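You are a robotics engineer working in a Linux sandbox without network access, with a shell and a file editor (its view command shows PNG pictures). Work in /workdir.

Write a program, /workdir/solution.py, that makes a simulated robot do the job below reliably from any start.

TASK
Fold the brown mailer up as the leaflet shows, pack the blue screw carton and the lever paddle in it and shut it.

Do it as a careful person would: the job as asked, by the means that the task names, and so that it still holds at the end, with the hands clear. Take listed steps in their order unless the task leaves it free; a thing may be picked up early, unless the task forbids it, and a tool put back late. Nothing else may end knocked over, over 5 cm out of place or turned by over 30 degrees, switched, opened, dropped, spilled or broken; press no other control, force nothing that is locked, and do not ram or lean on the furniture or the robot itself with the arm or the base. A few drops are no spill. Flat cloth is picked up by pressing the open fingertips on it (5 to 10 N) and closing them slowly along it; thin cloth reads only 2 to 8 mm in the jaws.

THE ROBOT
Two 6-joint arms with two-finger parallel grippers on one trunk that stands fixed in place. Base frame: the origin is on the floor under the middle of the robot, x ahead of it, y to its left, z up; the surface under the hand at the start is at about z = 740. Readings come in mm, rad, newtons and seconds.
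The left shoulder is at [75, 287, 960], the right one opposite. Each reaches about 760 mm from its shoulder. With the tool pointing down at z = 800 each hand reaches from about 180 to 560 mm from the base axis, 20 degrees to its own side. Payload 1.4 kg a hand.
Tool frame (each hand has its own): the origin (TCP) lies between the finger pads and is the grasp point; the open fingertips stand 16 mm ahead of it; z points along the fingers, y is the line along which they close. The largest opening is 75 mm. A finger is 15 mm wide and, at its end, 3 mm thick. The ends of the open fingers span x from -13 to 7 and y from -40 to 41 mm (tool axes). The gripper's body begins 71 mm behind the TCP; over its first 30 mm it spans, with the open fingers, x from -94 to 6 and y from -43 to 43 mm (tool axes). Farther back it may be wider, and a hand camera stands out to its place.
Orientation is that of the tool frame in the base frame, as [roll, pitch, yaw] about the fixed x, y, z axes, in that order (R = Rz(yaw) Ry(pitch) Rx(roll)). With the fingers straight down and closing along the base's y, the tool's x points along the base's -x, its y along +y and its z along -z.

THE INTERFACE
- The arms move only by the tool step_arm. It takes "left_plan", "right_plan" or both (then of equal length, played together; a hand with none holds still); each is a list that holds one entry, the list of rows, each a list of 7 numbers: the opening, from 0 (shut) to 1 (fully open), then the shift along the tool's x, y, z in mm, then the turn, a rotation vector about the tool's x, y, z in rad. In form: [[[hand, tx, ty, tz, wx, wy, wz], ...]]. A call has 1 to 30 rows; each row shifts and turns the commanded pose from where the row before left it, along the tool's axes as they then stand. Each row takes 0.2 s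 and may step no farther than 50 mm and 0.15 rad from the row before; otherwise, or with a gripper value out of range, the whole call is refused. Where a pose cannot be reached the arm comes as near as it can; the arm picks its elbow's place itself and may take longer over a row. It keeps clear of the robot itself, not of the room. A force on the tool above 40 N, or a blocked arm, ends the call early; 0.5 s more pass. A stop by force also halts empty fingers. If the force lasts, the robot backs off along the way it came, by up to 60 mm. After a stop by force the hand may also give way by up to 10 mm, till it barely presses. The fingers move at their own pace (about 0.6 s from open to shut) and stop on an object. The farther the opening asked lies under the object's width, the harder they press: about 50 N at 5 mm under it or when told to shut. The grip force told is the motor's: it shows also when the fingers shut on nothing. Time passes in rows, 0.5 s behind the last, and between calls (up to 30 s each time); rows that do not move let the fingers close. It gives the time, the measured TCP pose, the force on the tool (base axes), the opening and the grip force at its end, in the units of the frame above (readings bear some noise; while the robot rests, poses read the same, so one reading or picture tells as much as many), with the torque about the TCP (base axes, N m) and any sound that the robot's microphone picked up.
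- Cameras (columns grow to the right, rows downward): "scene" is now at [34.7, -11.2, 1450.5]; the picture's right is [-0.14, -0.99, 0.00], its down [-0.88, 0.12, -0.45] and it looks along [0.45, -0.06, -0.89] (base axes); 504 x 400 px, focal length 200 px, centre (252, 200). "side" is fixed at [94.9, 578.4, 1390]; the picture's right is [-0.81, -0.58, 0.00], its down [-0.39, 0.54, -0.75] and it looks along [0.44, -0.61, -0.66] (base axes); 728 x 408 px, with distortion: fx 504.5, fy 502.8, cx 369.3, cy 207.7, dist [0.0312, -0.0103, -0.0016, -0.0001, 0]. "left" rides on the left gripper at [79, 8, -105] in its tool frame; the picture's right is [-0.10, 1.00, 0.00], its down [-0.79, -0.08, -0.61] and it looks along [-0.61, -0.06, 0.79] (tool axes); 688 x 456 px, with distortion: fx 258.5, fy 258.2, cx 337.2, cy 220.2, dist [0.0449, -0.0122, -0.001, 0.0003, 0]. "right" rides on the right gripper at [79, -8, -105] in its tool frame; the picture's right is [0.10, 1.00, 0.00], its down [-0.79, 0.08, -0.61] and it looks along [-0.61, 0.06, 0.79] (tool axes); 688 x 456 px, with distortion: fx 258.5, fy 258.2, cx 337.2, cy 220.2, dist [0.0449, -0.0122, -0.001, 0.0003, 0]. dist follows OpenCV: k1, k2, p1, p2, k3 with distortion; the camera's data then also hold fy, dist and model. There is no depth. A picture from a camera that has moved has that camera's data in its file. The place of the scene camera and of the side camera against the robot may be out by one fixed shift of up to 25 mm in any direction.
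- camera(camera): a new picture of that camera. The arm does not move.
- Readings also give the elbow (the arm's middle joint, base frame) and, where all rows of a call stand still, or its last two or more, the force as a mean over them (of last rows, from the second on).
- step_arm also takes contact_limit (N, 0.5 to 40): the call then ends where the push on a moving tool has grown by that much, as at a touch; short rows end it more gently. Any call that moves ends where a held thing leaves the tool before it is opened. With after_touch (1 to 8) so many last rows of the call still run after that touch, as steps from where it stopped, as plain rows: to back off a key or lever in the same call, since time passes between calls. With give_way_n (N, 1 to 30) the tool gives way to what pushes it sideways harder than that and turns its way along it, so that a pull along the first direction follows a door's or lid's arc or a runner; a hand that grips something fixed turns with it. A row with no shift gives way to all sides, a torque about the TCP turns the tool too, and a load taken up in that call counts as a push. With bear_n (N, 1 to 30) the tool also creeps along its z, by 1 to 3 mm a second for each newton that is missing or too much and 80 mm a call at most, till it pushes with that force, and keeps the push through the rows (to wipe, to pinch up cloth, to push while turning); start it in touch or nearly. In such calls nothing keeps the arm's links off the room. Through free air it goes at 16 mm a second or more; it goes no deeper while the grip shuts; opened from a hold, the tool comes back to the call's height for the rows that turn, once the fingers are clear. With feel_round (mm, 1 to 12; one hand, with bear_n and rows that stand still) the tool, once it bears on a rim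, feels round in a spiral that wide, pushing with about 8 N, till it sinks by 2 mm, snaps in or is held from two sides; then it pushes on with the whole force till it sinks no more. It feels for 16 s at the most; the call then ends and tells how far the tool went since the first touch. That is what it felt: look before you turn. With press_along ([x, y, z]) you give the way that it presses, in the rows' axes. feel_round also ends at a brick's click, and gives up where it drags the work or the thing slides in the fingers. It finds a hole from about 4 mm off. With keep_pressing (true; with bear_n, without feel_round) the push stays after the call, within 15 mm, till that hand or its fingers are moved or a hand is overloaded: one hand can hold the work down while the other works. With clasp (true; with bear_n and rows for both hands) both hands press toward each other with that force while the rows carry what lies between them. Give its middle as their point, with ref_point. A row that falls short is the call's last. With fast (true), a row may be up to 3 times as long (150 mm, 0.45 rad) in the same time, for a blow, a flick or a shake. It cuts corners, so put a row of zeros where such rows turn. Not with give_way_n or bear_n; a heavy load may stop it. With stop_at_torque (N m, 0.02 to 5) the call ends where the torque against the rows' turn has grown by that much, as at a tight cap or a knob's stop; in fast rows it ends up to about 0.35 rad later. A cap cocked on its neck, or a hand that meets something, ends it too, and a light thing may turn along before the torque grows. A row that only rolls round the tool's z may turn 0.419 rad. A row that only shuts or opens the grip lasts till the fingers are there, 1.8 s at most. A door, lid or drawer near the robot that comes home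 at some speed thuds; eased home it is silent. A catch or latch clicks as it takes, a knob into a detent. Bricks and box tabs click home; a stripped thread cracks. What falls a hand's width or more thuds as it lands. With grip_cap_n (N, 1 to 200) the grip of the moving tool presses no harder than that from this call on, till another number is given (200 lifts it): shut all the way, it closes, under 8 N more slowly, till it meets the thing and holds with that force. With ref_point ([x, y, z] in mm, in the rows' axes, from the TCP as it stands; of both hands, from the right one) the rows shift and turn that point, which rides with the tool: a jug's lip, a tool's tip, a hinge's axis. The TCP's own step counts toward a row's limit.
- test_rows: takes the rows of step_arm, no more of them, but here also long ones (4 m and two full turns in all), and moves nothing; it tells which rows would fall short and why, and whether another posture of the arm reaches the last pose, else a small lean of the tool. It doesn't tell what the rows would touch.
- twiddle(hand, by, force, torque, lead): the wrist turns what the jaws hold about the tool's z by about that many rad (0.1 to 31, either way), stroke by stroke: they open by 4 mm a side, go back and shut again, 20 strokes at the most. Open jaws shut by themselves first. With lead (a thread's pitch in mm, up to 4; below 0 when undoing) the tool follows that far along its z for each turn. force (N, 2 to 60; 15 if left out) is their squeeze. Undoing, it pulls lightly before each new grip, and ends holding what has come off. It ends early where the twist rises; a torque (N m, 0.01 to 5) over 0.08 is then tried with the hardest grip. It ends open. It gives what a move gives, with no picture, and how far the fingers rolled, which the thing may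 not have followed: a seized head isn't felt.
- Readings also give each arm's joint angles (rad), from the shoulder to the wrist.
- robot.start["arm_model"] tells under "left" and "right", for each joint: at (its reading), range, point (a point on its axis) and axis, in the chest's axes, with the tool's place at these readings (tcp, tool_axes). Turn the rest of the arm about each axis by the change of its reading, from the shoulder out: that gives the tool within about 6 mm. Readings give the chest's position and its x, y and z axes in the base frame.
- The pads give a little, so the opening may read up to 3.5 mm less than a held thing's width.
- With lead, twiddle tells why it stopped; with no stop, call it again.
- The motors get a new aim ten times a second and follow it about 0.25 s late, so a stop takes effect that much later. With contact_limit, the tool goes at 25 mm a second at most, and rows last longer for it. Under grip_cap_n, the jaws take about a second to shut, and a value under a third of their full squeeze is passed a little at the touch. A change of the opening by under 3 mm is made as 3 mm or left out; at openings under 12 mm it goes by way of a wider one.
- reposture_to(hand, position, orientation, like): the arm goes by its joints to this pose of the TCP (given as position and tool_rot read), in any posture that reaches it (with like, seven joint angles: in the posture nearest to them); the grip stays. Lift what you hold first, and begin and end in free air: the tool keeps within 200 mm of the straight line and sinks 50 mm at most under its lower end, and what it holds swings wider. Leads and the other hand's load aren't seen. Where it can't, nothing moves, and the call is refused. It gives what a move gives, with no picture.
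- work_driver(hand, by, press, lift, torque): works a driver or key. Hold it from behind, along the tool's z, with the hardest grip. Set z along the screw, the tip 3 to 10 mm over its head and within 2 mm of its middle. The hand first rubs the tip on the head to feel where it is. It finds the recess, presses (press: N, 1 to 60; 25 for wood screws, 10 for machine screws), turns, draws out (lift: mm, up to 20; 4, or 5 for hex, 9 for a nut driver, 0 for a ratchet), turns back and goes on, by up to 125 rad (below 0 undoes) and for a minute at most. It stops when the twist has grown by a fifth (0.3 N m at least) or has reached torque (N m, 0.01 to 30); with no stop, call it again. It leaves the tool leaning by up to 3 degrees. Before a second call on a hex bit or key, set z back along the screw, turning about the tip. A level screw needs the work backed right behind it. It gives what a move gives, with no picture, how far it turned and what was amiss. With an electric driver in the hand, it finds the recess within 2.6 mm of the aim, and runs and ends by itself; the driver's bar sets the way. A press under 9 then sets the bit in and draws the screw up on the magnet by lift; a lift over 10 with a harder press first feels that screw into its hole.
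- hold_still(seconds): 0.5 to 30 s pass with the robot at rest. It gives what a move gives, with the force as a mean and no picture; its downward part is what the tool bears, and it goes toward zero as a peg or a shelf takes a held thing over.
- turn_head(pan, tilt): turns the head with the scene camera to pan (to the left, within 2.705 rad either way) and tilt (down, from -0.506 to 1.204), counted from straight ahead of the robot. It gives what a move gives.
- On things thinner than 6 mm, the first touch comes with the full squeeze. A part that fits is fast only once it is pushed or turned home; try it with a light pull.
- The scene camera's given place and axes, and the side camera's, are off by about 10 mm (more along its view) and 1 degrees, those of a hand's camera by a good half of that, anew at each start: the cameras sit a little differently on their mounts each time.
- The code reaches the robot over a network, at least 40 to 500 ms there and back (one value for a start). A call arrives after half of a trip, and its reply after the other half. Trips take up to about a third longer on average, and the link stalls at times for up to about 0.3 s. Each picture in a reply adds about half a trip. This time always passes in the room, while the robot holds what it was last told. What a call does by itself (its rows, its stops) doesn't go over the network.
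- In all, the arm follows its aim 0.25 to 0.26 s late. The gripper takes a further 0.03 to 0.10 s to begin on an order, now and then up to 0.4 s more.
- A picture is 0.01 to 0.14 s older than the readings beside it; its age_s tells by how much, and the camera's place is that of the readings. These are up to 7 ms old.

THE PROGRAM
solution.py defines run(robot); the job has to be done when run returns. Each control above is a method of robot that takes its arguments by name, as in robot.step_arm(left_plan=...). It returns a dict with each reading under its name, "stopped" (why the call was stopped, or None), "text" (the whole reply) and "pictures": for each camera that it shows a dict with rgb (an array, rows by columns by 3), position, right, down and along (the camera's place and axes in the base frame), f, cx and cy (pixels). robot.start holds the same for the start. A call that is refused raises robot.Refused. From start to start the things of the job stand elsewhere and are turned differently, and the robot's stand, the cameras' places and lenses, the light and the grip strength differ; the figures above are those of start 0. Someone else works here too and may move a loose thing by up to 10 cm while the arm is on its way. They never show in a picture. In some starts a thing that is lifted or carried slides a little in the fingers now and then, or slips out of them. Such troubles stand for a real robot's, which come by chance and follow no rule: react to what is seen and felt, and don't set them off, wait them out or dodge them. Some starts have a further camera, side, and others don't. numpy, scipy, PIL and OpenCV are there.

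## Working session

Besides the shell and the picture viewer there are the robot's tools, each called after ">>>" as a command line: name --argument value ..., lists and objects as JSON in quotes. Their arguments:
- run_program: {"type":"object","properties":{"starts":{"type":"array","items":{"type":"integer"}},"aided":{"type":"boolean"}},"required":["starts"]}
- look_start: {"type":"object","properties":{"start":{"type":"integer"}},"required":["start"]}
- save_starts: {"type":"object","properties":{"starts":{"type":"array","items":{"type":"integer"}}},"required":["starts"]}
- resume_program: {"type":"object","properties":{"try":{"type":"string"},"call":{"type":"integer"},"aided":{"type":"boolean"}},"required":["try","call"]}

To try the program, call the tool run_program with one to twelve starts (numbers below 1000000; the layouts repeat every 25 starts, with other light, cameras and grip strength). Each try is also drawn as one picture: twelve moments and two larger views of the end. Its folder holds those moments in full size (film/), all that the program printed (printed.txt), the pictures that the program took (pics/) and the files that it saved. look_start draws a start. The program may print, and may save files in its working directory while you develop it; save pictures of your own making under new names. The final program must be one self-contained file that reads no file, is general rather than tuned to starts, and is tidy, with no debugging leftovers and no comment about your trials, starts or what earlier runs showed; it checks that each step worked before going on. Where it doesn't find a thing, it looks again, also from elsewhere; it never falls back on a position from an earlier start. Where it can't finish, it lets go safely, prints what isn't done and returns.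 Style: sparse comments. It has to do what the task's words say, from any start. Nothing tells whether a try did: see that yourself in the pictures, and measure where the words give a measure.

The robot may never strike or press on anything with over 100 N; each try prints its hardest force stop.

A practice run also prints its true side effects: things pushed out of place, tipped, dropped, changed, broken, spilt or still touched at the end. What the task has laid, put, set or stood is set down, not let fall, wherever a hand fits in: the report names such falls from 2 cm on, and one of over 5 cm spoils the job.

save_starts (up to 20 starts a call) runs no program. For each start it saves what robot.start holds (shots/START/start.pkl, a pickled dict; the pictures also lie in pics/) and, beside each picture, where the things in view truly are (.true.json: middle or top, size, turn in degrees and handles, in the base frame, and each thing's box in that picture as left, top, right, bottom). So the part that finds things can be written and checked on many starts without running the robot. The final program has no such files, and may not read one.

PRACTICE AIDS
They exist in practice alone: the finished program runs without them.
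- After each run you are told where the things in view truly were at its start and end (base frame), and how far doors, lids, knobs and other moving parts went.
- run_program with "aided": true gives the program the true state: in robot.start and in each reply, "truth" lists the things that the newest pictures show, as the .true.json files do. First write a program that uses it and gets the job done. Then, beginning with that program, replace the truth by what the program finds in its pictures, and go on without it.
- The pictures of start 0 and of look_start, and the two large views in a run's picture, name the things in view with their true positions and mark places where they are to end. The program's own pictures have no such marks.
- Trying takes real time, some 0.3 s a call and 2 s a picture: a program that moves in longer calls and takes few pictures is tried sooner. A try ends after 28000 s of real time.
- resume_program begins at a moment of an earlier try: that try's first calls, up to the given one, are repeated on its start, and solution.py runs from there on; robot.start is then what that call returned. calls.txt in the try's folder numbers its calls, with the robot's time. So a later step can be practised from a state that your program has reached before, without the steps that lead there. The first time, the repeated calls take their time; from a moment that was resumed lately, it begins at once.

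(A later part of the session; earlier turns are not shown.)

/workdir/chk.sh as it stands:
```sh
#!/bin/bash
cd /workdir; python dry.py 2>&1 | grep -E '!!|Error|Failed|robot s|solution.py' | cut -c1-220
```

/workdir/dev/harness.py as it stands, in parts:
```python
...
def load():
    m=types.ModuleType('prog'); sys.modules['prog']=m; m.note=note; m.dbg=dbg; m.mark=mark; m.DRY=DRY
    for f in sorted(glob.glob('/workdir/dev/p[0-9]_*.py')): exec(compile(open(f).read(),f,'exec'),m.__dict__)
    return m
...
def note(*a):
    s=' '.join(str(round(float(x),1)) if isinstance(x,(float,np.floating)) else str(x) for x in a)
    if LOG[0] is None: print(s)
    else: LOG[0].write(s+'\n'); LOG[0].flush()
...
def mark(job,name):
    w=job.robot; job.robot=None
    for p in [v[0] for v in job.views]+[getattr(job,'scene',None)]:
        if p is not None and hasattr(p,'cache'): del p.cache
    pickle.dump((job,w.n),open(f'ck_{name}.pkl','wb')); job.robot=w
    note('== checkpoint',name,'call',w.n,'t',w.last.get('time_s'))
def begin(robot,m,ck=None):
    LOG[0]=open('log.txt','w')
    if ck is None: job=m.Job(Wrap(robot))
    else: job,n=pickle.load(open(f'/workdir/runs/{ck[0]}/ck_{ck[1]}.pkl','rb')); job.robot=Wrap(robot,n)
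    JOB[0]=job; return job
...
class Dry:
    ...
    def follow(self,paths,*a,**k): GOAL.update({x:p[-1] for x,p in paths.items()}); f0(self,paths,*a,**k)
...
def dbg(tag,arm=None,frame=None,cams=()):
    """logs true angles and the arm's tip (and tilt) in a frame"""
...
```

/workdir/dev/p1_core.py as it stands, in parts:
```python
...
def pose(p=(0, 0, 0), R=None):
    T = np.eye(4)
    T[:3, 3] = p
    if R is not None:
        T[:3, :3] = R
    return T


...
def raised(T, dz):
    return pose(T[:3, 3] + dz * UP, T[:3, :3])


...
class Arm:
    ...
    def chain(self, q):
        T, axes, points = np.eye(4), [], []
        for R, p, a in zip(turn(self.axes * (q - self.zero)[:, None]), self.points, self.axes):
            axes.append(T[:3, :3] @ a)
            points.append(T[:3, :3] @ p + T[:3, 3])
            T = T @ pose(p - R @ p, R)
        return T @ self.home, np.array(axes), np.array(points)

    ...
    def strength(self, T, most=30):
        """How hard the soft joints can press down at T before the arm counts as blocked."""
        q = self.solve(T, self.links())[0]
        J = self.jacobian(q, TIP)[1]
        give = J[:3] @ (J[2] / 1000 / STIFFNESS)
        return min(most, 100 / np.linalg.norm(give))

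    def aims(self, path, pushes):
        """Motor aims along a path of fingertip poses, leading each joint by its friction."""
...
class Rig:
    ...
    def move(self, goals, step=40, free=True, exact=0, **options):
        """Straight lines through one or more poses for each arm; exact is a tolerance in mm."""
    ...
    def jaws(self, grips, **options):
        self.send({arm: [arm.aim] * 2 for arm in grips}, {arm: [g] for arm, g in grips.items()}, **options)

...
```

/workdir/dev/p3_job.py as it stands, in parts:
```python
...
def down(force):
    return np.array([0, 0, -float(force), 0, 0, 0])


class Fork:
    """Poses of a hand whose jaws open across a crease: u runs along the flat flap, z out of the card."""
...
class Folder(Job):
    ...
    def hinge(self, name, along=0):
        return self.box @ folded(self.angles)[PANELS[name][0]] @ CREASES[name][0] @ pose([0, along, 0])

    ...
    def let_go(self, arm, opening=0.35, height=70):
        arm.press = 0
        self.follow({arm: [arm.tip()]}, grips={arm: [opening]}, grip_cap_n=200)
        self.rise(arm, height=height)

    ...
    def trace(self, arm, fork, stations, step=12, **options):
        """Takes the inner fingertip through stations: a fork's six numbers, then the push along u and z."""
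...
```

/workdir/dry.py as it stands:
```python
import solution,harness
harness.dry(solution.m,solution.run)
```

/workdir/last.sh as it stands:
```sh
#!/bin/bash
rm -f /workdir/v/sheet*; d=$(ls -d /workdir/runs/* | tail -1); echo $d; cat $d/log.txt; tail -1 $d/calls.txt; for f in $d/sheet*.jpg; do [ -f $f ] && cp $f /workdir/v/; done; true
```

```bash
cd /workdir; ./last.sh | cut -c1-230
```

```text
/workdir/runs/057_start8
#243 ear pinched | box [400.0, 3.0, 742.0] -91.0 0 | back=67 front=85 Lbe=89 Lfe=79 lid=-27 Rfe=81 Rinner=14
     tip [-92.   39.2  36.2] goal [-90.   41.7  42. ] rot err [-0.4  0.4 -0.5] F [-0.1  2.3 -2.7] open 2.4 grip 25.5
#244 righted | box [390.0, 0.0, 741.0] -87.0 0 | back=92 front=85 Lbe=85 Lfe=79 lid=-27 Rfe=81 Rinner=14
     tip [-93.5   9.2  25.3] goal [-90.   23.9  29.7] rot err [-3.5  1.  -0.6] F [ -6.8 -10.9  -2.5] open 2.4 grip 25.6
#248 clamped | box [390.0, 0.0, 741.0] -87.0 0 | back=92 front=85 Lbe=85 Lfe=79 lid=-27 Rfe=81 Rinner=14
     tip [-95.    5.5  22.1] goal [-96.    6.1  22.1] rot err [-0.1 -0.1 -0.2] F [  0.4  -0.2 -18.3] open 2.4 grip 28.7
#249 truth | box [390.0, 0.0, 741.0] -87.0 0 | back=92 front=85 Lbe=85 Lfe=79 lid=-27 Rfe=81 Rinner=14
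     believed box was off by [-0.5 10. ] -4.0
#252 ear pinched | box [390.0, 0.0, 741.0] -87.0 0 | back=92 front=85 Lbe=85 Lfe=79 Rbe=88 Rfe=90
     tip [ 90.3 -29.1  35.2] goal [ 90.  -30.   35.5] rot err [ 0.6  0.  -0.4] F [-2.1  1.5 -4.4] open 2.6 grip 16.8
#253 righted | box [392.0, 0.0, 741.0] -85.0 0 | back=92 front=92 Lbe=85 Lfe=79 Rbe=88 Rfe=90
     tip [ 90.3 -23.6  30.7] goal [ 90.  -23.9  29.7] rot err [ 0.3 -0.4  1.1] F [-6.9 14.5 -3.9] open 2.6 grip 15.8
#256 truth | box [392.0, 0.0, 741.0] -85.0 0 | back=92 front=92 Lbe=85 Lfe=79 Rbe=88 Rfe=82
     believed box was off by [-0.2 -2. ] -2.0
== checkpoint righted call 256 t 471.7
#260 over | box [392.0, 0.0, 741.0] -85.0 0 | back=92 Lbe=85 Lfe=79 Rbe=90 Rfe=90 Rinner=59 Router=90 Rwall top=23
     tip [-15.6  33.3  70.3] goal [-12.8  30.   65.6] rot err [ 0.4  1.7 -0. ] F [-9.8  8.1 -5.5] open 49.9 grip 0.4
#262 in | box [392.0, 0.0, 741.0] -85.0 0 | back=92 Lbe=84 Lfe=79 Rbe=91 Rfe=90 Rinner=126 Router=90 Rwall top=22
     tip [-13.9  37.9  34.3] goal [-9.  30.  27.2] rot err [ 2.   1.3 -0.1] F [-7.7  7.8 -4.8] open 30.0 grip 0.6
== checkpoint in1 call 262 t 485.9
#263 pressed | box [392.0, 0.0, 741.0] -85.0 0 | back=92 Lbe=84 Lfe=79 Rbe=90 Rfe=90 Rinner=135 Router=90 Rwall top=23
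     tip [-13.4  29.3  17.1] goal [-8.5 30.  12. ] rot err [-0.5  0.2  1.9] F [ -8.9   9.9 -27.1] open 27.3 grip 1.9
#265 shut | box [392.0, 0.0, 741.0] -85.0 0 | back=91 Lbe=84 Lfe=79 Rbe=90 Rfe=90 Rinner=126 Router=90 Rwall top=51
     tip [-6.5 27.2 13.4] goal [-3.5 32.  11. ] rot err [-0.7 -0.   1. ] F [  2.1   4.9 -27.5] open 11.9 grip 20.7
#266 shut | box [392.0, 0.0, 741.0] -85.0 0 | back=91 Lbe=84 Lfe=79 Rbe=90 Rfe=90 Rinner=122 Router=90 Rwall top=58
     tip [-5.8 26.8 13.2] goal [-3.5 32.  11. ] rot err [-0.7  0.   1. ] F [  0.7   6.1 -27.7] open 8.4 grip 26.6
[]
#270 done | box [392.0, 0.0, 741.0] -85.0 0 | back=92 Lbe=84 Lfe=79 lid=-27 Rbe=89 Rinner=75 Router=51 Rwall top=28
     tip [ 83.9  32.6 117.2] goal [ 84.6  31.8 113.3] rot err [0.7 0.4 0.2] F [-2.8  3.8  9.1] open 30.4 grip 0.1
== checkpoint end call 270 t 496.4
real s 193.0 {'step_arm': array([ 24., 179.,  56.]), 'camera': array([ 7., 13.,  0.])}
270 497.3 s camera
```

```bash
cd /workdir
cat > solution.py <<'E'
import sys; sys.path.insert(0,'/workdir/dev')
from harness import *
m=load(); globals().update({k:v for k,v in m.__dict__.items() if k[0]!='_'})
@guard
def run(robot):
    j=begin(robot,m,('057_start8','in1')); L,R=j.left,j.right
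    fork=Fork(R,j.hinge(("outer",1)),1); F=fork.frame
    j.trace(R,fork,[ROLL[-3],(-20,22,0,24,48,30,0,-2),(-8,18,0,9,48,30,0,-4)],grip_cap_n=30,rest=3)
    j.jaws({R:0}); dbg('shut',R,F,('right',))
    mark(j,'shut')
    def press(f,g=None,lean=0,**o):
        T=R.tip(); T=pose(T[:3,3],fork(0,0,lean,0,48)[:3,:3])
        j.follow({R:[T]},push={R:down(f)},grips=None if g is None else {R:[g]},rest=2,**o)
    note('strength',R.strength(R.tip(),50))
    press(15,12/75,grip_cap_n=200); dbg('loose',R,F)
    press(28); dbg('p28',R,F)
    press(32); dbg('p32',R,F); note(j.sounds)
    press(30,0,grip_cap_n=8); dbg('cap8',R,F)
    for lean in (4,-4,0):
        press(30,None,lean); dbg(f'lean{lean}',R,F)
    press(30,0,grip_cap_n=40); dbg('cap40',R,F,('right',)); note(j.sounds)
    press(30,12/75,grip_cap_n=200); dbg('loose',R,F)
    press(30,16/75); dbg('looser',R,F); note(j.sounds)
E
./chk.sh
```

```text
 robot s 17.2
```

>>> resume_program --try "057_start8" --call 262 --aided true

```text
start 8: the program ran to its end; ended at 499 s after 8 calls; force stops 0; side effects: spares left back ear is still touched; spares right side is still touched; spares right inner is still touched; spares right roll is still touched; picture: runs/058_start8/film.png
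truly, at the start (base frame, mm): brown mailer middle [426.0, -13.0, 741.0], turned -79.0 degrees; blue screw carton middle [332.0, 430.0, 750.0], turned -137.0 degrees; brown mailer inside top [430.0, -12.0, 743.0], turned -79.0 degrees; lever paddle middle [528.0, -310.0, 748.0], turned -148.0 degrees; brown mailer left inner wall middle [388.0, 180.0, 741.0], turned to 0.0 degrees (shut 90.0, open 0.0); brown mailer right front ear middle [361.0, -143.0, 741.0], turned to -0.0 degrees (shut 90.0, open 0.0); brown mailer left wall top middle [395.0, 146.0, 741.0], turned to 0.0 degrees (shut 90.0, open 0.0); brown mailer left outer wall middle [402.0, 111.0, 741.0], turned to -0.0 degrees (shut 90.0, open 0.0); brown mailer front wall middle [339.0, -30.0, 741.0], turned to 0.0 degrees (shut 90.0, open 0.0); brown mailer left front ear middle [318.0, 83.0, 741.0], turned to -0.0 degrees (shut 90.0, open 0.0); brown mailer right outer wall middle [450.0, -137.0, 741.0], turned to -0.0 degrees (shut 90.0, open 0.0); brown mailer right wall top middle [456.0, -172.0, 741.0], turned to 0.0 degrees (shut 90.0, open 0.0); brown mailer left back ear middle [490.0, 116.0, 741.0], turned to 0.0 degrees (shut 90.0, open 0.0); brown mailer right inner wall middle [463.0, -207.0, 741.0], turned to 0.0 degrees (shut 90.0, open 0.0); brown mailer right back ear middle [534.0, -109.0, 741.0], turned to 0.0 degrees (shut 90.0, open 0.0); brown mailer back wall middle [513.0, 4.0, 741.0], turned to -0.0 degrees (shut 90.0, open 0.0)
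truly, at the end (base frame, mm): brown mailer middle [392.0, 0.0, 741.0], turned -85.0 degrees; blue screw carton middle [332.0, 430.0, 750.0], turned -137.0 degrees; brown mailer inside top [396.0, 1.0, 743.0], turned -85.0 degrees; lever paddle middle [528.0, -310.0, 748.0], turned -148.0 degrees; brown mailer right back ear middle [430.0, -87.0, 772.0], turned to 89.5 degrees (shut 90.0, open 0.0); brown mailer left back ear middle [415.0, 95.0, 772.0], turned to 84.7 degrees (shut 90.0, open 0.0); brown mailer right outer wall middle [399.0, -93.0, 774.0], turned to 89.9 degrees (shut 90.0, open 0.0); brown mailer right inner wall middle [399.0, -85.0, 777.0], turned to 108.5 degrees (shut 90.0, open 0.0); brown mailer right wall top middle [399.0, -90.0, 808.0], turned to 69.0 degrees (shut 90.0, open 0.0); brown mailer left outer wall middle [382.0, 126.0, 742.0], turned to 0.0 degrees (shut 90.0, open 0.0); brown mailer left front ear middle [351.0, 92.0, 774.0], turned to 79.2 degrees (shut 90.0, open 0.0); brown mailer right front ear middle [366.0, -92.0, 774.0], turned to 89.5 degrees (shut 90.0, open 0.0); brown mailer left wall top middle [379.0, 162.0, 742.0], turned to 0.3 degrees (shut 90.0, open 0.0); brown mailer back wall middle [448.0, 5.0, 774.0], turned to 91.3 degrees (shut 90.0, open 0.0); brown mailer left lid wing middle [462.0, 112.0, 856.0], turned to 1.2 degrees (shut 90.0, open 0.0); brown mailer right lid wing middle [479.0, -99.0, 856.0], turned to 0.1 degrees (shut 90.0, open 0.0)
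truly, parts that move: brown mailer left inner wall turns from 90 (shut) to 0 (open) degrees: 0 at the start, 0 to 0.1 on the way, 0.1 at the end; brown mailer right front ear turns from 90 (shut) to 0 (open) degrees: -0 at the start, -0 to 90.2 on the way, 89.5 at the end; brown mailer left wall top turns from 90 (shut) to 0 (open) degrees: 0 at the start, 0 to 0.3 on the way, 0.3 at the end; brown mailer left outer wall turns from 90 (shut) to 0 (open) degrees: -0 at the start, -0 to 0.3 on the way, 0 at the end; brown mailer front wall turns from 90 (shut) to 0 (open) degrees: 0 at the start, 0 to 92.4 on the way, 92.4 at the end; brown mailer left front ear turns from 90 (shut) to 0 (open) degrees: -0 at the start, -0 to 79.3 on the way, 79.2 at the end; brown mailer right outer wall turns from 90 (shut) to 0 (open) degrees: -0 at the start, -0 to 90.5 on the way, 89.9 at the end; brown mailer right wall top turns from 90 (shut) to 0 (open) degrees: 0 at the start, -0.8 to 69.3 on the way, 69 at the end
```

```bash
cd /workdir; ./last.sh | cut -c1-230
```

```text
/workdir/runs/058_start8
#265 shut | box [392.0, 0.0, 741.0] -85.0 0 | back=91 Lbe=84 Lfe=79 Rbe=90 Rfe=90 Rinner=124 Router=90 Rwall top=54
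     tip [-4.6 36.9 26.1] goal [-3.5 30.  18. ] rot err [1.7 0.9 0.2] F [ -1.5   2.9 -13. ] open 9.3 grip 24.1
== checkpoint shut call 265 t 489.9
strength 13.9
#266 loose | box [392.0, 0.0, 741.0] -85.0 0 | back=91 Lbe=84 Lfe=79 Rbe=90 Rfe=90 Rinner=122 Router=90 Rwall top=56
     tip [-5.4 28.1 16. ] goal [-4.6 36.9 26.1] rot err [-2.5  0.1  1.5] F [-2.4  0.4  0.2] open 10.6 grip 4.5
  [ 267 STOPPED stopped in row 5 (right hand): the arm was blocked; the commanded pose forces before [-1.9, 0.3, 18.6] [3.4, 1.9, 2.4] after [-0.5, 0.5, 1.0] [-2.0, -3.8, 7.2] ]
Traceback (most recent call last):
  File "/workdir/dev/harness.py", line 70, in run
    try: f(robot)
         ~^^^^^^^
  File "solution.py", line 16, in run
    press(28); dbg('p28',R,F)
    ~~~~~^^^^
  File "solution.py", line 13, in press
    j.follow({R:[T]},push={R:down(f)},grips=None if g is None else {R:[g]},rest=2,**o)
    ~~~~~~~~^^^^^^^^^^^^^^^^^^^^^^^^^^^^^^^^^^^^^^^^^^^^^^^^^^^^^^^^^^^^^^^^^^^^^^^^^^
  File "/workdir/dev/p1_core.py", line 310, in follow
    self.send(aims, grips, **options)
    ~~~~~~~~~^^^^^^^^^^^^^^^^^^^^^^^^
  File "/workdir/dev/p1_core.py", line 281, in send
    raise Failed(f"a move was cut short: {trouble} {reply.get(trouble, '')}")
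prog.Failed: a move was cut short: stopped in row 5 (right hand): the arm was blocked; the commanded pose is now the measured one 

== checkpoint end call 270 t 499.0
real s 55.7 {'step_arm': array([ 7., 54., 13.]), 'camera': array([1., 2., 0.])}
270 499.0 s step_arm
```

```bash
cd /workdir; cat > /tmp/d1.py <<'E'
import sys; sys.path.insert(0,'/workdir/dev')
import harness,pickle,numpy as np
m=harness.load(); np.set_printoptions(precision=3)
j,n=pickle.load(open('/workdir/runs/058_start8/ck_shut.pkl','rb')); R=j.right
fork=m.Fork(R,j.hinge(("outer",1)),1)
T=R.tip(); T=m.pose(T[:3,3],fork(0,0,0,0,48)[:3,:3])
print('q',R.q,'lag',R.lag())
for f in (0,15,28):
    a=R.aims([T],[m.down(f)])[0]; print(f,a-R.q, m.gap(R.chain(a)[0],R.chain(R.q)[0]), R.chain(a)[0][:3,3])
print(R.range.T)
E
python /tmp/d1.py; cat runs/058_start8/calls.txt | tail -9
```

```text
q [ 0.694  0.485  2.367 -0.572  2.021  0.461] lag [ 0.002  0.049  0.02   0.062 -0.037 -0.002]
0 [-0.    -0.037 -0.057  0.088 -0.016  0.003] (np.float64(21.922164029361628), np.float64(0.017847175084416952)) [427.008 -62.623 812.241]
15 [-0.     0.036 -0.007  0.292 -0.08   0.003] (np.float64(79.72960654521704), np.float64(0.3300509234532973)) [ 363.701 -101.866  744.862]
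28 [-0.     0.099  0.036  0.469 -0.136  0.002] (np.float64(163.49158392386153), np.float64(0.6182281525959364)) [ 300.05  -142.996  706.841]
[[-2.583 -1.536  0.035 -1.536  0.035 -2.059]
 [ 3.019  2.059  3.054  1.536  3.107  2.059]]
262 486.3 s camera
263 488.6 s step_arm
264 489.9 s step_arm
265 490.2 s camera
266 492.1 s step_arm
267 495.0 s step_arm
268 496.4 s step_arm
269 497.7 s step_arm
270 499.0 s step_arm
```

```bash
cd /workdir; cat > solution.py <<'E'
import sys; sys.path.insert(0,'/workdir/dev')
from harness import *
m=load(); globals().update({k:v for k,v in m.__dict__.items() if k[0]!='_'})
@guard
def run(robot):
    j=begin(robot,m,('058_start8','shut')); L,R=j.left,j.right
    fork=Fork(R,j.hinge(("outer",1)),1); F=fork.frame
    def press(f,g=None,T=None,**o):
        T=raised(R.tip(),-3) if T is None else T
        j.follow({R:[T]},push={R:np.r_[-f*UP,np.cross(T[:3,:3]@[4,0,-87],-f*UP)]},grips=None if g is None else {R:[g]},rest=2,**o)
    j.jaws({R:14/75},grip_cap_n=200)
    press(4,None,fork(-10,13,0,13,48,30)); dbg('down',R,F)
    press(4,0,grip_cap_n=8); dbg('cap8',R,F)
    for f in (12,20,26):
        press(f); dbg(f'p{f} {j.robot.last["right_contact_force"]}',R,F); note(j.sounds)
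    press(26,0,grip_cap_n=16); dbg('cap16',R,F)
    press(26,0,grip_cap_n=4); dbg('cap4',R,F,('right',)); note(j.sounds)
    press(30); dbg(f'p30 {j.robot.last["right_contact_force"]}',R,F); note(j.sounds)
E
./chk.sh
```

```text
 robot s 12.4
```

>>> resume_program --try "058_start8" --call 265 --aided true

```text
start 8: the program ran to its end; ended at 504 s after 10 calls; force stops 0; side effects: spares left back ear is still touched; spares right side is still touched; spares right inner is still touched; spares right roll is still touched; picture: runs/059_start8/film.png
truly, at the start (base frame, mm): brown mailer middle [426.0, -13.0, 741.0], turned -79.0 degrees; blue screw carton middle [332.0, 430.0, 750.0], turned -137.0 degrees; brown mailer inside top [430.0, -12.0, 743.0], turned -79.0 degrees; lever paddle middle [528.0, -310.0, 748.0], turned -148.0 degrees; brown mailer left inner wall middle [388.0, 180.0, 741.0], turned to 0.0 degrees (shut 90.0, open 0.0); brown mailer right front ear middle [361.0, -143.0, 741.0], turned to -0.0 degrees (shut 90.0, open 0.0); brown mailer left wall top middle [395.0, 146.0, 741.0], turned to 0.0 degrees (shut 90.0, open 0.0); brown mailer left outer wall middle [402.0, 111.0, 741.0], turned to -0.0 degrees (shut 90.0, open 0.0); brown mailer front wall middle [339.0, -30.0, 741.0], turned to 0.0 degrees (shut 90.0, open 0.0); brown mailer left front ear middle [318.0, 83.0, 741.0], turned to -0.0 degrees (shut 90.0, open 0.0); brown mailer right outer wall middle [450.0, -137.0, 741.0], turned to -0.0 degrees (shut 90.0, open 0.0); brown mailer right wall top middle [456.0, -172.0, 741.0], turned to 0.0 degrees (shut 90.0, open 0.0); brown mailer left back ear middle [490.0, 116.0, 741.0], turned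 to 0.0 degrees (shut 90.0, open 0.0); brown mailer right inner wall middle [463.0, -207.0, 741.0], turned to 0.0 degrees (shut 90.0, open 0.0); brown mailer right back ear middle [534.0, -109.0, 741.0], turned to 0.0 degrees (shut 90.0, open 0.0); brown mailer back wall middle [513.0, 4.0, 741.0], turned to -0.0 degrees (shut 90.0, open 0.0)
truly, at the end (base frame, mm): brown mailer middle [392.0, 0.0, 741.0], turned -85.0 degrees; blue screw carton middle [332.0, 430.0, 750.0], turned -137.0 degrees; brown mailer inside top [396.0, 0.0, 743.0], turned -85.0 degrees; lever paddle middle [528.0, -310.0, 748.0], turned -148.0 degrees; brown mailer left back ear middle [415.0, 95.0, 772.0], turned to 84.2 degrees (shut 90.0, open 0.0); brown mailer right outer wall middle [401.0, -93.0, 774.0], turned to 90.2 degrees (shut 90.0, open 0.0); brown mailer right inner wall middle [400.0, -87.0, 777.0], turned to 115.1 degrees (shut 90.0, open 0.0); brown mailer right wall top middle [400.0, -90.0, 808.0], turned to 64.7 degrees (shut 90.0, open 0.0); brown mailer left outer wall middle [382.0, 125.0, 742.0], turned to 0.0 degrees (shut 90.0, open 0.0); brown mailer left front ear middle [351.0, 91.0, 774.0], turned to 79.2 degrees (shut 90.0, open 0.0); brown mailer right front ear middle [367.0, -93.0, 774.0], turned to 89.7 degrees (shut 90.0, open 0.0); brown mailer left wall top middle [378.0, 161.0, 742.0], turned to 0.3 degrees (shut 90.0, open 0.0); brown mailer back wall middle [448.0, 5.0, 774.0], turned to 91.3 degrees (shut 90.0, open 0.0); brown mailer left lid wing middle [462.0, 112.0, 856.0], turned to 1.2 degrees (shut 90.0, open 0.0); brown mailer right lid wing middle [481.0, -99.0, 856.0], turned to 0.1 degrees (shut 90.0, open 0.0); brown mailer left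 inner wall middle [375.0, 196.0, 742.0], turned to 0.1 degrees (shut 90.0, open 0.0)
truly, parts that move: brown mailer left inner wall turns from 90 (shut) to 0 (open) degrees: 0 at the start, 0 to 0.1 on the way, 0.1 at the end; brown mailer right front ear turns from 90 (shut) to 0 (open) degrees: -0 at the start, -0 to 90.1 on the way, 89.7 at the end; brown mailer left wall top turns from 90 (shut) to 0 (open) degrees: 0 at the start, 0 to 0.3 on the way, 0.3 at the end; brown mailer left outer wall turns from 90 (shut) to 0 (open) degrees: -0 at the start, -0 to -0 on the way, 0 at the end; brown mailer front wall turns from 90 (shut) to 0 (open) degrees: 0 at the start, 0 to 0 on the way, 0 at the end; brown mailer left front ear turns from 90 (shut) to 0 (open) degrees: -0 at the start, -0 to 79.2 on the way, 79.2 at the end; brown mailer right outer wall turns from 90 (shut) to 0 (open) degrees: -0 at the start, -0 to 90.5 on the way, 90.2 at the end; brown mailer right wall top turns from 90 (shut) to 0 (open) degrees: 0 at the start, 0 to 64.7 on the way, 64.7 at the end
```

```bash
cd /workdir; ./last.sh | cut -c1-230
```

```text
/workdir/runs/059_start8
#267 down | box [392.0, 0.0, 741.0] -85.0 0 | back=91 Lbe=84 Lfe=79 Rfe=90 Rinner=121 Router=90 Rwall top=54
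     tip [-5.5 33.5 20.9] goal [-3.5 30.  13. ] rot err [1.  0.5 0.2] F [-10.9  11.  -13.9] open 14.8 grip 1.2
#268 cap8 | box [392.0, 0.0, 741.0] -85.0 0 | back=91 Lbe=84 Lfe=79 Rfe=90 Rinner=121 Router=90 Rwall top=59
     tip [-2.8 34.7 21.4] goal [-5.5 33.5 17.9] rot err [ 0.3 -0.3 -0.4] F [ -6.3   7.  -13.5] open 8.2 grip 48.2
#269 p12 [-1.6, 1.8, 15.9] | box [392.0, 0.0, 741.0] -85.0 0 | back=91 Lbe=84 Lfe=79 Rfe=90 Rinner=120 Router=90 Rwall top=60
     tip [-4.1 33.8 19.6] goal [-2.8 34.7 18.4] rot err [-0.3  0.3  0.1] F [ -2.5   3.8 -20.2] open 8.9 grip 8.7
[]
#270 p20 [-2.3, 2.0, 26.4] | box [392.0, 0.0, 741.0] -85.0 0 | back=91 Lbe=84 Lfe=79 Rfe=90 Rinner=119 Router=90 Rwall top=60
     tip [-5.4 29.7 15.5] goal [-4.1 33.8 16.6] rot err [-0.6  0.1  0.4] F [ -0.7   3.5 -27.4] open 8.8 grip 8.8
[]
#271 p26 [-3.4, 1.6, 30.5] | box [392.0, 0.0, 741.0] -85.0 0 | back=91 Lbe=84 Lfe=79 Rfe=90 Rinner=118 Router=90 Rwall top=61
     tip [-4.4 25.2  8.4] goal [-5.4 29.7 12.5] rot err [-1.1 -0.4  0.3] F [  1.7   0.7 -30.8] open 8.8 grip 8.6
[]
#272 cap16 | box [392.0, 0.0, 741.0] -85.0 0 | back=91 Lbe=84 Lfe=79 Rfe=90 Rinner=118 Router=90 Rwall top=62
     tip [-3.9 25.   7.6] goal [-4.4 25.2  5.4] rot err [-0.1  0.  -0.1] F [  0.4   2.4 -35.1] open 8.7 grip 16.1
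#274 cap4 | box [392.0, 0.0, 741.0] -85.0 0 | back=91 Lbe=84 Lfe=79 Rfe=90 Rinner=117 Router=90 Rwall top=63
     tip [-4.  25.4  7.6] goal [-3.9 25.   4.6] rot err [0.1 0.1 0. ] F [ -0.    2.7 -35.3] open 8.9 grip 6.6
[]
#275 p30 [-6.3, 1.1, 37.0] | box [392.0, 0.0, 741.0] -85.0 0 | back=91 Lbe=84 Lfe=79 Rfe=90 Rinner=115 Router=90 Rwall top=64
     tip [-5.  24.8  7. ] goal [-4.  25.4  4.6] rot err [-0.1  0.1  0.1] F [  0.7   2.6 -39.1] open 8.9 grip 6.7
[]
== checkpoint end call 275 t 504.0
real s 64.2 {'step_arm': array([ 9., 62., 14.]), 'camera': array([1., 2., 0.])}
275 504.0 s step_arm
```

```bash
cd /workdir
cat > solution.py <<'E'
import sys; sys.path.insert(0,'/workdir/dev')
from harness import *
m=load(); globals().update({k:v for k,v in m.__dict__.items() if k[0]!='_'})
@guard
def run(robot):
    j=begin(robot,m,('058_start8','shut')); L,R=j.left,j.right
    fork=Fork(R,j.hinge(("outer",1)),1); F=fork.frame
    j.jaws({R:14/75},grip_cap_n=200)
    j.move({R:fork(-10.5,22,-2,14,28,15)},step=10,free=False); dbg('down',R,F)
    j.jaws({R:0}); dbg('tight',R,F)
    for lean,f in ((8,6),(15,10),(22,14),(28,16)):
        T=fork(-8,22-lean/4,lean,R.opening+3,28,15)
        j.follow({R:[T]},push={R:down(f)},rest=2); dbg(f'lean{lean} {j.robot.last["right_contact_force"]}',R,F); note(j.sounds)
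    dbg('x',R,F,('right','scene'))
    j.follow({R:[fork(-8,15,0,10,28,15)]},push={R:down(8)},rest=2); dbg('back',R,F)
    j.let_go(R,0.3); dbg('x',R,F,('right','scene'))
E
./chk.sh
```

```text
  !! clearance arms/platform [-2.5 34.4] ['run:13']
  !! clearance arms/platform [-30.   34.4] ['run:13']
  !! clearance arms/platform [-38.6  34.4] ['run:13']
 robot s 14.4
```

```bash
cd /workdir; sed -i "s/    j.jaws({R:14\/75},grip_cap_n=200)/    j.let_go(L); j.park(L); j.jaws({R:14\/75},grip_cap_n=200)/" solution.py; ./chk.sh
```

```text
 robot s 20.8
```

>>> resume_program --try "058_start8" --call 265 --aided true

```text
start 8: the program ran to its end; ended at 516 s after 17 calls; force stops 0; side effects: spares right side is still touched; spares right inner is still touched; spares right dust is still touched; picture: runs/060_start8/film.png
truly, at the start (base frame, mm): brown mailer middle [426.0, -13.0, 741.0], turned -79.0 degrees; blue screw carton middle [332.0, 430.0, 750.0], turned -137.0 degrees; brown mailer inside top [430.0, -12.0, 743.0], turned -79.0 degrees; lever paddle middle [528.0, -310.0, 748.0], turned -148.0 degrees; brown mailer left inner wall middle [388.0, 180.0, 741.0], turned to 0.0 degrees (shut 90.0, open 0.0); brown mailer right front ear middle [361.0, -143.0, 741.0], turned to -0.0 degrees (shut 90.0, open 0.0); brown mailer left wall top middle [395.0, 146.0, 741.0], turned to 0.0 degrees (shut 90.0, open 0.0); brown mailer left outer wall middle [402.0, 111.0, 741.0], turned to -0.0 degrees (shut 90.0, open 0.0); brown mailer front wall middle [339.0, -30.0, 741.0], turned to 0.0 degrees (shut 90.0, open 0.0); brown mailer left front ear middle [318.0, 83.0, 741.0], turned to -0.0 degrees (shut 90.0, open 0.0);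 brown mailer right outer wall middle [450.0, -137.0, 741.0], turned to -0.0 degrees (shut 90.0, open 0.0); brown mailer right wall top middle [456.0, -172.0, 741.0], turned to 0.0 degrees (shut 90.0, open 0.0); brown mailer left back ear middle [490.0, 116.0, 741.0], turned to 0.0 degrees (shut 90.0, open 0.0); brown mailer right inner wall middle [463.0, -207.0, 741.0], turned to 0.0 degrees (shut 90.0, open 0.0); brown mailer right back ear middle [534.0, -109.0, 741.0], turned to 0.0 degrees (shut 90.0, open 0.0); brown mailer back wall middle [513.0, 4.0, 741.0], turned to -0.0 degrees (shut 90.0, open 0.0)
truly, at the end (base frame, mm): brown mailer middle [379.0, -13.0, 793.0], turned -85.0 degrees; blue screw carton middle [332.0, 430.0, 750.0], turned -137.0 degrees; brown mailer inside top [383.0, -12.0, 794.0], turned -85.0 degrees; lever paddle middle [528.0, -310.0, 748.0], turned -148.0 degrees; brown mailer right outer wall middle [388.0, -96.0, 847.0], turned to 89.4 degrees (shut 90.0, open 0.0); brown mailer right inner wall middle [386.0, -81.0, 849.0], turned to 114.3 degrees (shut 90.0, open 0.0); brown mailer right wall top middle [387.0, -85.0, 880.0], turned to 50.3 degrees (shut 90.0, open 0.0); brown mailer right front ear middle [354.0, -95.0, 846.0], turned to 89.5 degrees (shut 90.0, open 0.0); brown mailer back wall middle [435.0, 0.0, 824.0], turned to 90.2 degrees (shut 90.0, open 0.0); brown mailer right lid wing middle [469.0, -81.0, 928.0], turned to -0.2 degrees (shut 90.0, open 0.0); brown mailer front wall middle [321.0, -11.0, 824.0], turned to 87.0 degrees (shut 90.0, open 0.0); brown mailer lid middle [460.0, 22.0, 902.0], turned to -27.6 degrees (shut 90.0, open 0.0); brown mailer left back ear middle [402.0, 87.0, 800.0], turned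 to 84.1 degrees (shut 90.0, open 0.0); brown mailer left front ear middle [337.0, 83.0, 802.0], turned to 79.0 degrees (shut 90.0, open 0.0); brown mailer tuck flap middle [486.0, 43.0, 977.0], turned to 22.1 degrees (shut 90.0, open 0.0); brown mailer left lid wing middle [450.0, 124.0, 877.0], turned to 1.2 degrees (shut 90.0, open 0.0)
truly, parts that move: brown mailer left inner wall turns from 90 (shut) to 0 (open) degrees: 0 at the start, 0 to 0.1 on the way, 0 at the end; brown mailer right front ear turns from 90 (shut) to 0 (open) degrees: -0 at the start, -0 to 90.1 on the way, 89.5 at the end; brown mailer left wall top turns from 90 (shut) to 0 (open) degrees: 0 at the start, 0 to 0.3 on the way, 0.1 at the end; brown mailer left outer wall turns from 90 (shut) to 0 (open) degrees: -0 at the start, -0 to -0 on the way, 0 at the end; brown mailer front wall turns from 90 (shut) to 0 (open) degrees: 0 at the start, 0 to 87.1 on the way, 87 at the end; brown mailer left front ear turns from 90 (shut) to 0 (open) degrees: -0 at the start, -0 to 79.2 on the way, 79 at the end; brown mailer right outer wall turns from 90 (shut) to 0 (open) degrees: -0 at the start, -0 to 90.5 on the way, 89.4 at the end; brown mailer right wall top turns from 90 (shut) to 0 (open) degrees: 0 at the start, 0 to 62.3 on the way, 50.3 at the end
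```

```bash
cd /workdir; ./last.sh | cut -c1-230
```

```text
/workdir/runs/060_start8
#270 down | box [376.0, -1.0, 745.0] -86.0 2 | back=91 front=87 Lbe=84 Lfe=79 lid=-27 Rfe=90 Rinner=120 Router=90 Rwall top=55 tuck flap=22
     tip [-5.9 18.8 24.4] goal [-3.5 15.  21.8] rot err [ 0.8  0.8 -0.1] F [-6.8 11.6 -1.9] open 13.3 grip 0.9
#271 tight | box [370.0, 0.0, 752.0] -85.0 4 | back=91 front=87 Lbe=84 Lfe=79 lid=-27 Rfe=90 Rinner=122 Router=90 Rwall top=57 tuck flap=22
     tip [-5.1 15.6 23.2] goal [-3.5 15.  21.8] rot err [-0.1  0.9 -0.1] F [-7.  11.2 -2.4] open 8.2 grip 55.2
#272 lean8 [-4.9, -6.7, 4.9] | box [374.0, 15.0, 745.0] -84.0 2 | back=91 front=87 Lbe=84 Lfe=79 lid=-27 Rfe=90 Rinner=121 Router=90 Rwall top=59 tuck flap=22
     tip [-19.9  18.5  20.1] goal [-2.5 15.  20.8] rot err [-0.2  5.5 -0.1] F [-10.3   8.7  -5.7] open 8.4 grip 55.3
[]
#273 lean15 [-4.6, -7.7, 9.8] | box [382.0, 32.0, 744.0] -83.0 1 | back=91 front=87 Lbe=84 Lfe=79 lid=-27 Rfe=90 Rinner=120 Router=90 Rwall top=60 tuck flap=22
     tip [-37.3  27.1  20.6] goal [-2.5 15.  19.7] rot err [ 0.9 10.1  0.3] F [-10.8   7.8  -9.4] open 9.0 grip 55.2
[]
#274 lean22 [-5.1, -9.3, 13.4] | box [388.0, 53.0, 743.0] -84.0 1 | back=91 front=87 Lbe=84 Lfe=79 lid=-28 Rfe=90 Rinner=118 Router=90 Rwall top=61 tuck flap=22
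     tip [-57.9  33.8  17.6] goal [-2.4 15.  18.7] rot err [ 1.3 16.8 -0.3] F [-14.5   8.4 -13.3] open 9.3 grip 55.0
[]
#275 lean28 [-3.6, -9.5, 15.9] | box [394.0, 74.0, 742.0] -84.0 0 | back=91 front=87 Lbe=84 Lfe=79 lid=-28 Rfe=90 Rinner=118 Router=90 Rwall top=62 tuck flap=22
     tip [-77.6  39.3  14.6] goal [-2.6 15.  17.9] rot err [ 1.3 22.7 -1. ] F [-13.6   5.7 -16. ] open 9.9 grip 54.9
[]
#277 x | box [394.0, 74.0, 742.0] -84.0 0 | back=91 front=87 Lbe=84 Lfe=79 lid=-28 Rfe=90 Rinner=117 Router=90 Rwall top=62 tuck flap=22
     tip [-77.2  38.7  14.2] goal [-2.6 15.  17.9] rot err [ 1.2 22.6 -1. ] F [-14.    6.2 -15.9] open 9.9 grip 54.9
#278 back | box [376.0, 0.0, 744.0] -84.0 2 | back=91 front=87 Lbe=84 Lfe=79 lid=-28 Rfe=90 Rinner=120 Router=90 Rwall top=59 tuck flap=22
     tip [-7.4 21.4 19.6] goal [-3. 15. 15.] rot err [1.4 0.8 0.6] F [ 7.4 -9.  -2.3] open 8.2 grip 55.2
#282 x | box [379.0, -13.0, 792.0] -85.0 14 | back=90 front=87 Lbe=84 Lfe=79 lid=-28 Rfe=90 Rinner=114 Router=89 Rwall top=50 tuck flap=22
     tip [-4.4 20.6 90.1] goal [-3.6 16.3 86.2] rot err [ 0.7  0.3 -0.2] F [ 1.4 -1.7  7.3] open 22.4 grip 0.8
== checkpoint end call 282 t 515.3
real s 111.9 {'step_arm': array([ 13., 103.,  25.]), 'camera': array([4., 9., 0.])}
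282 516.1 s camera
```

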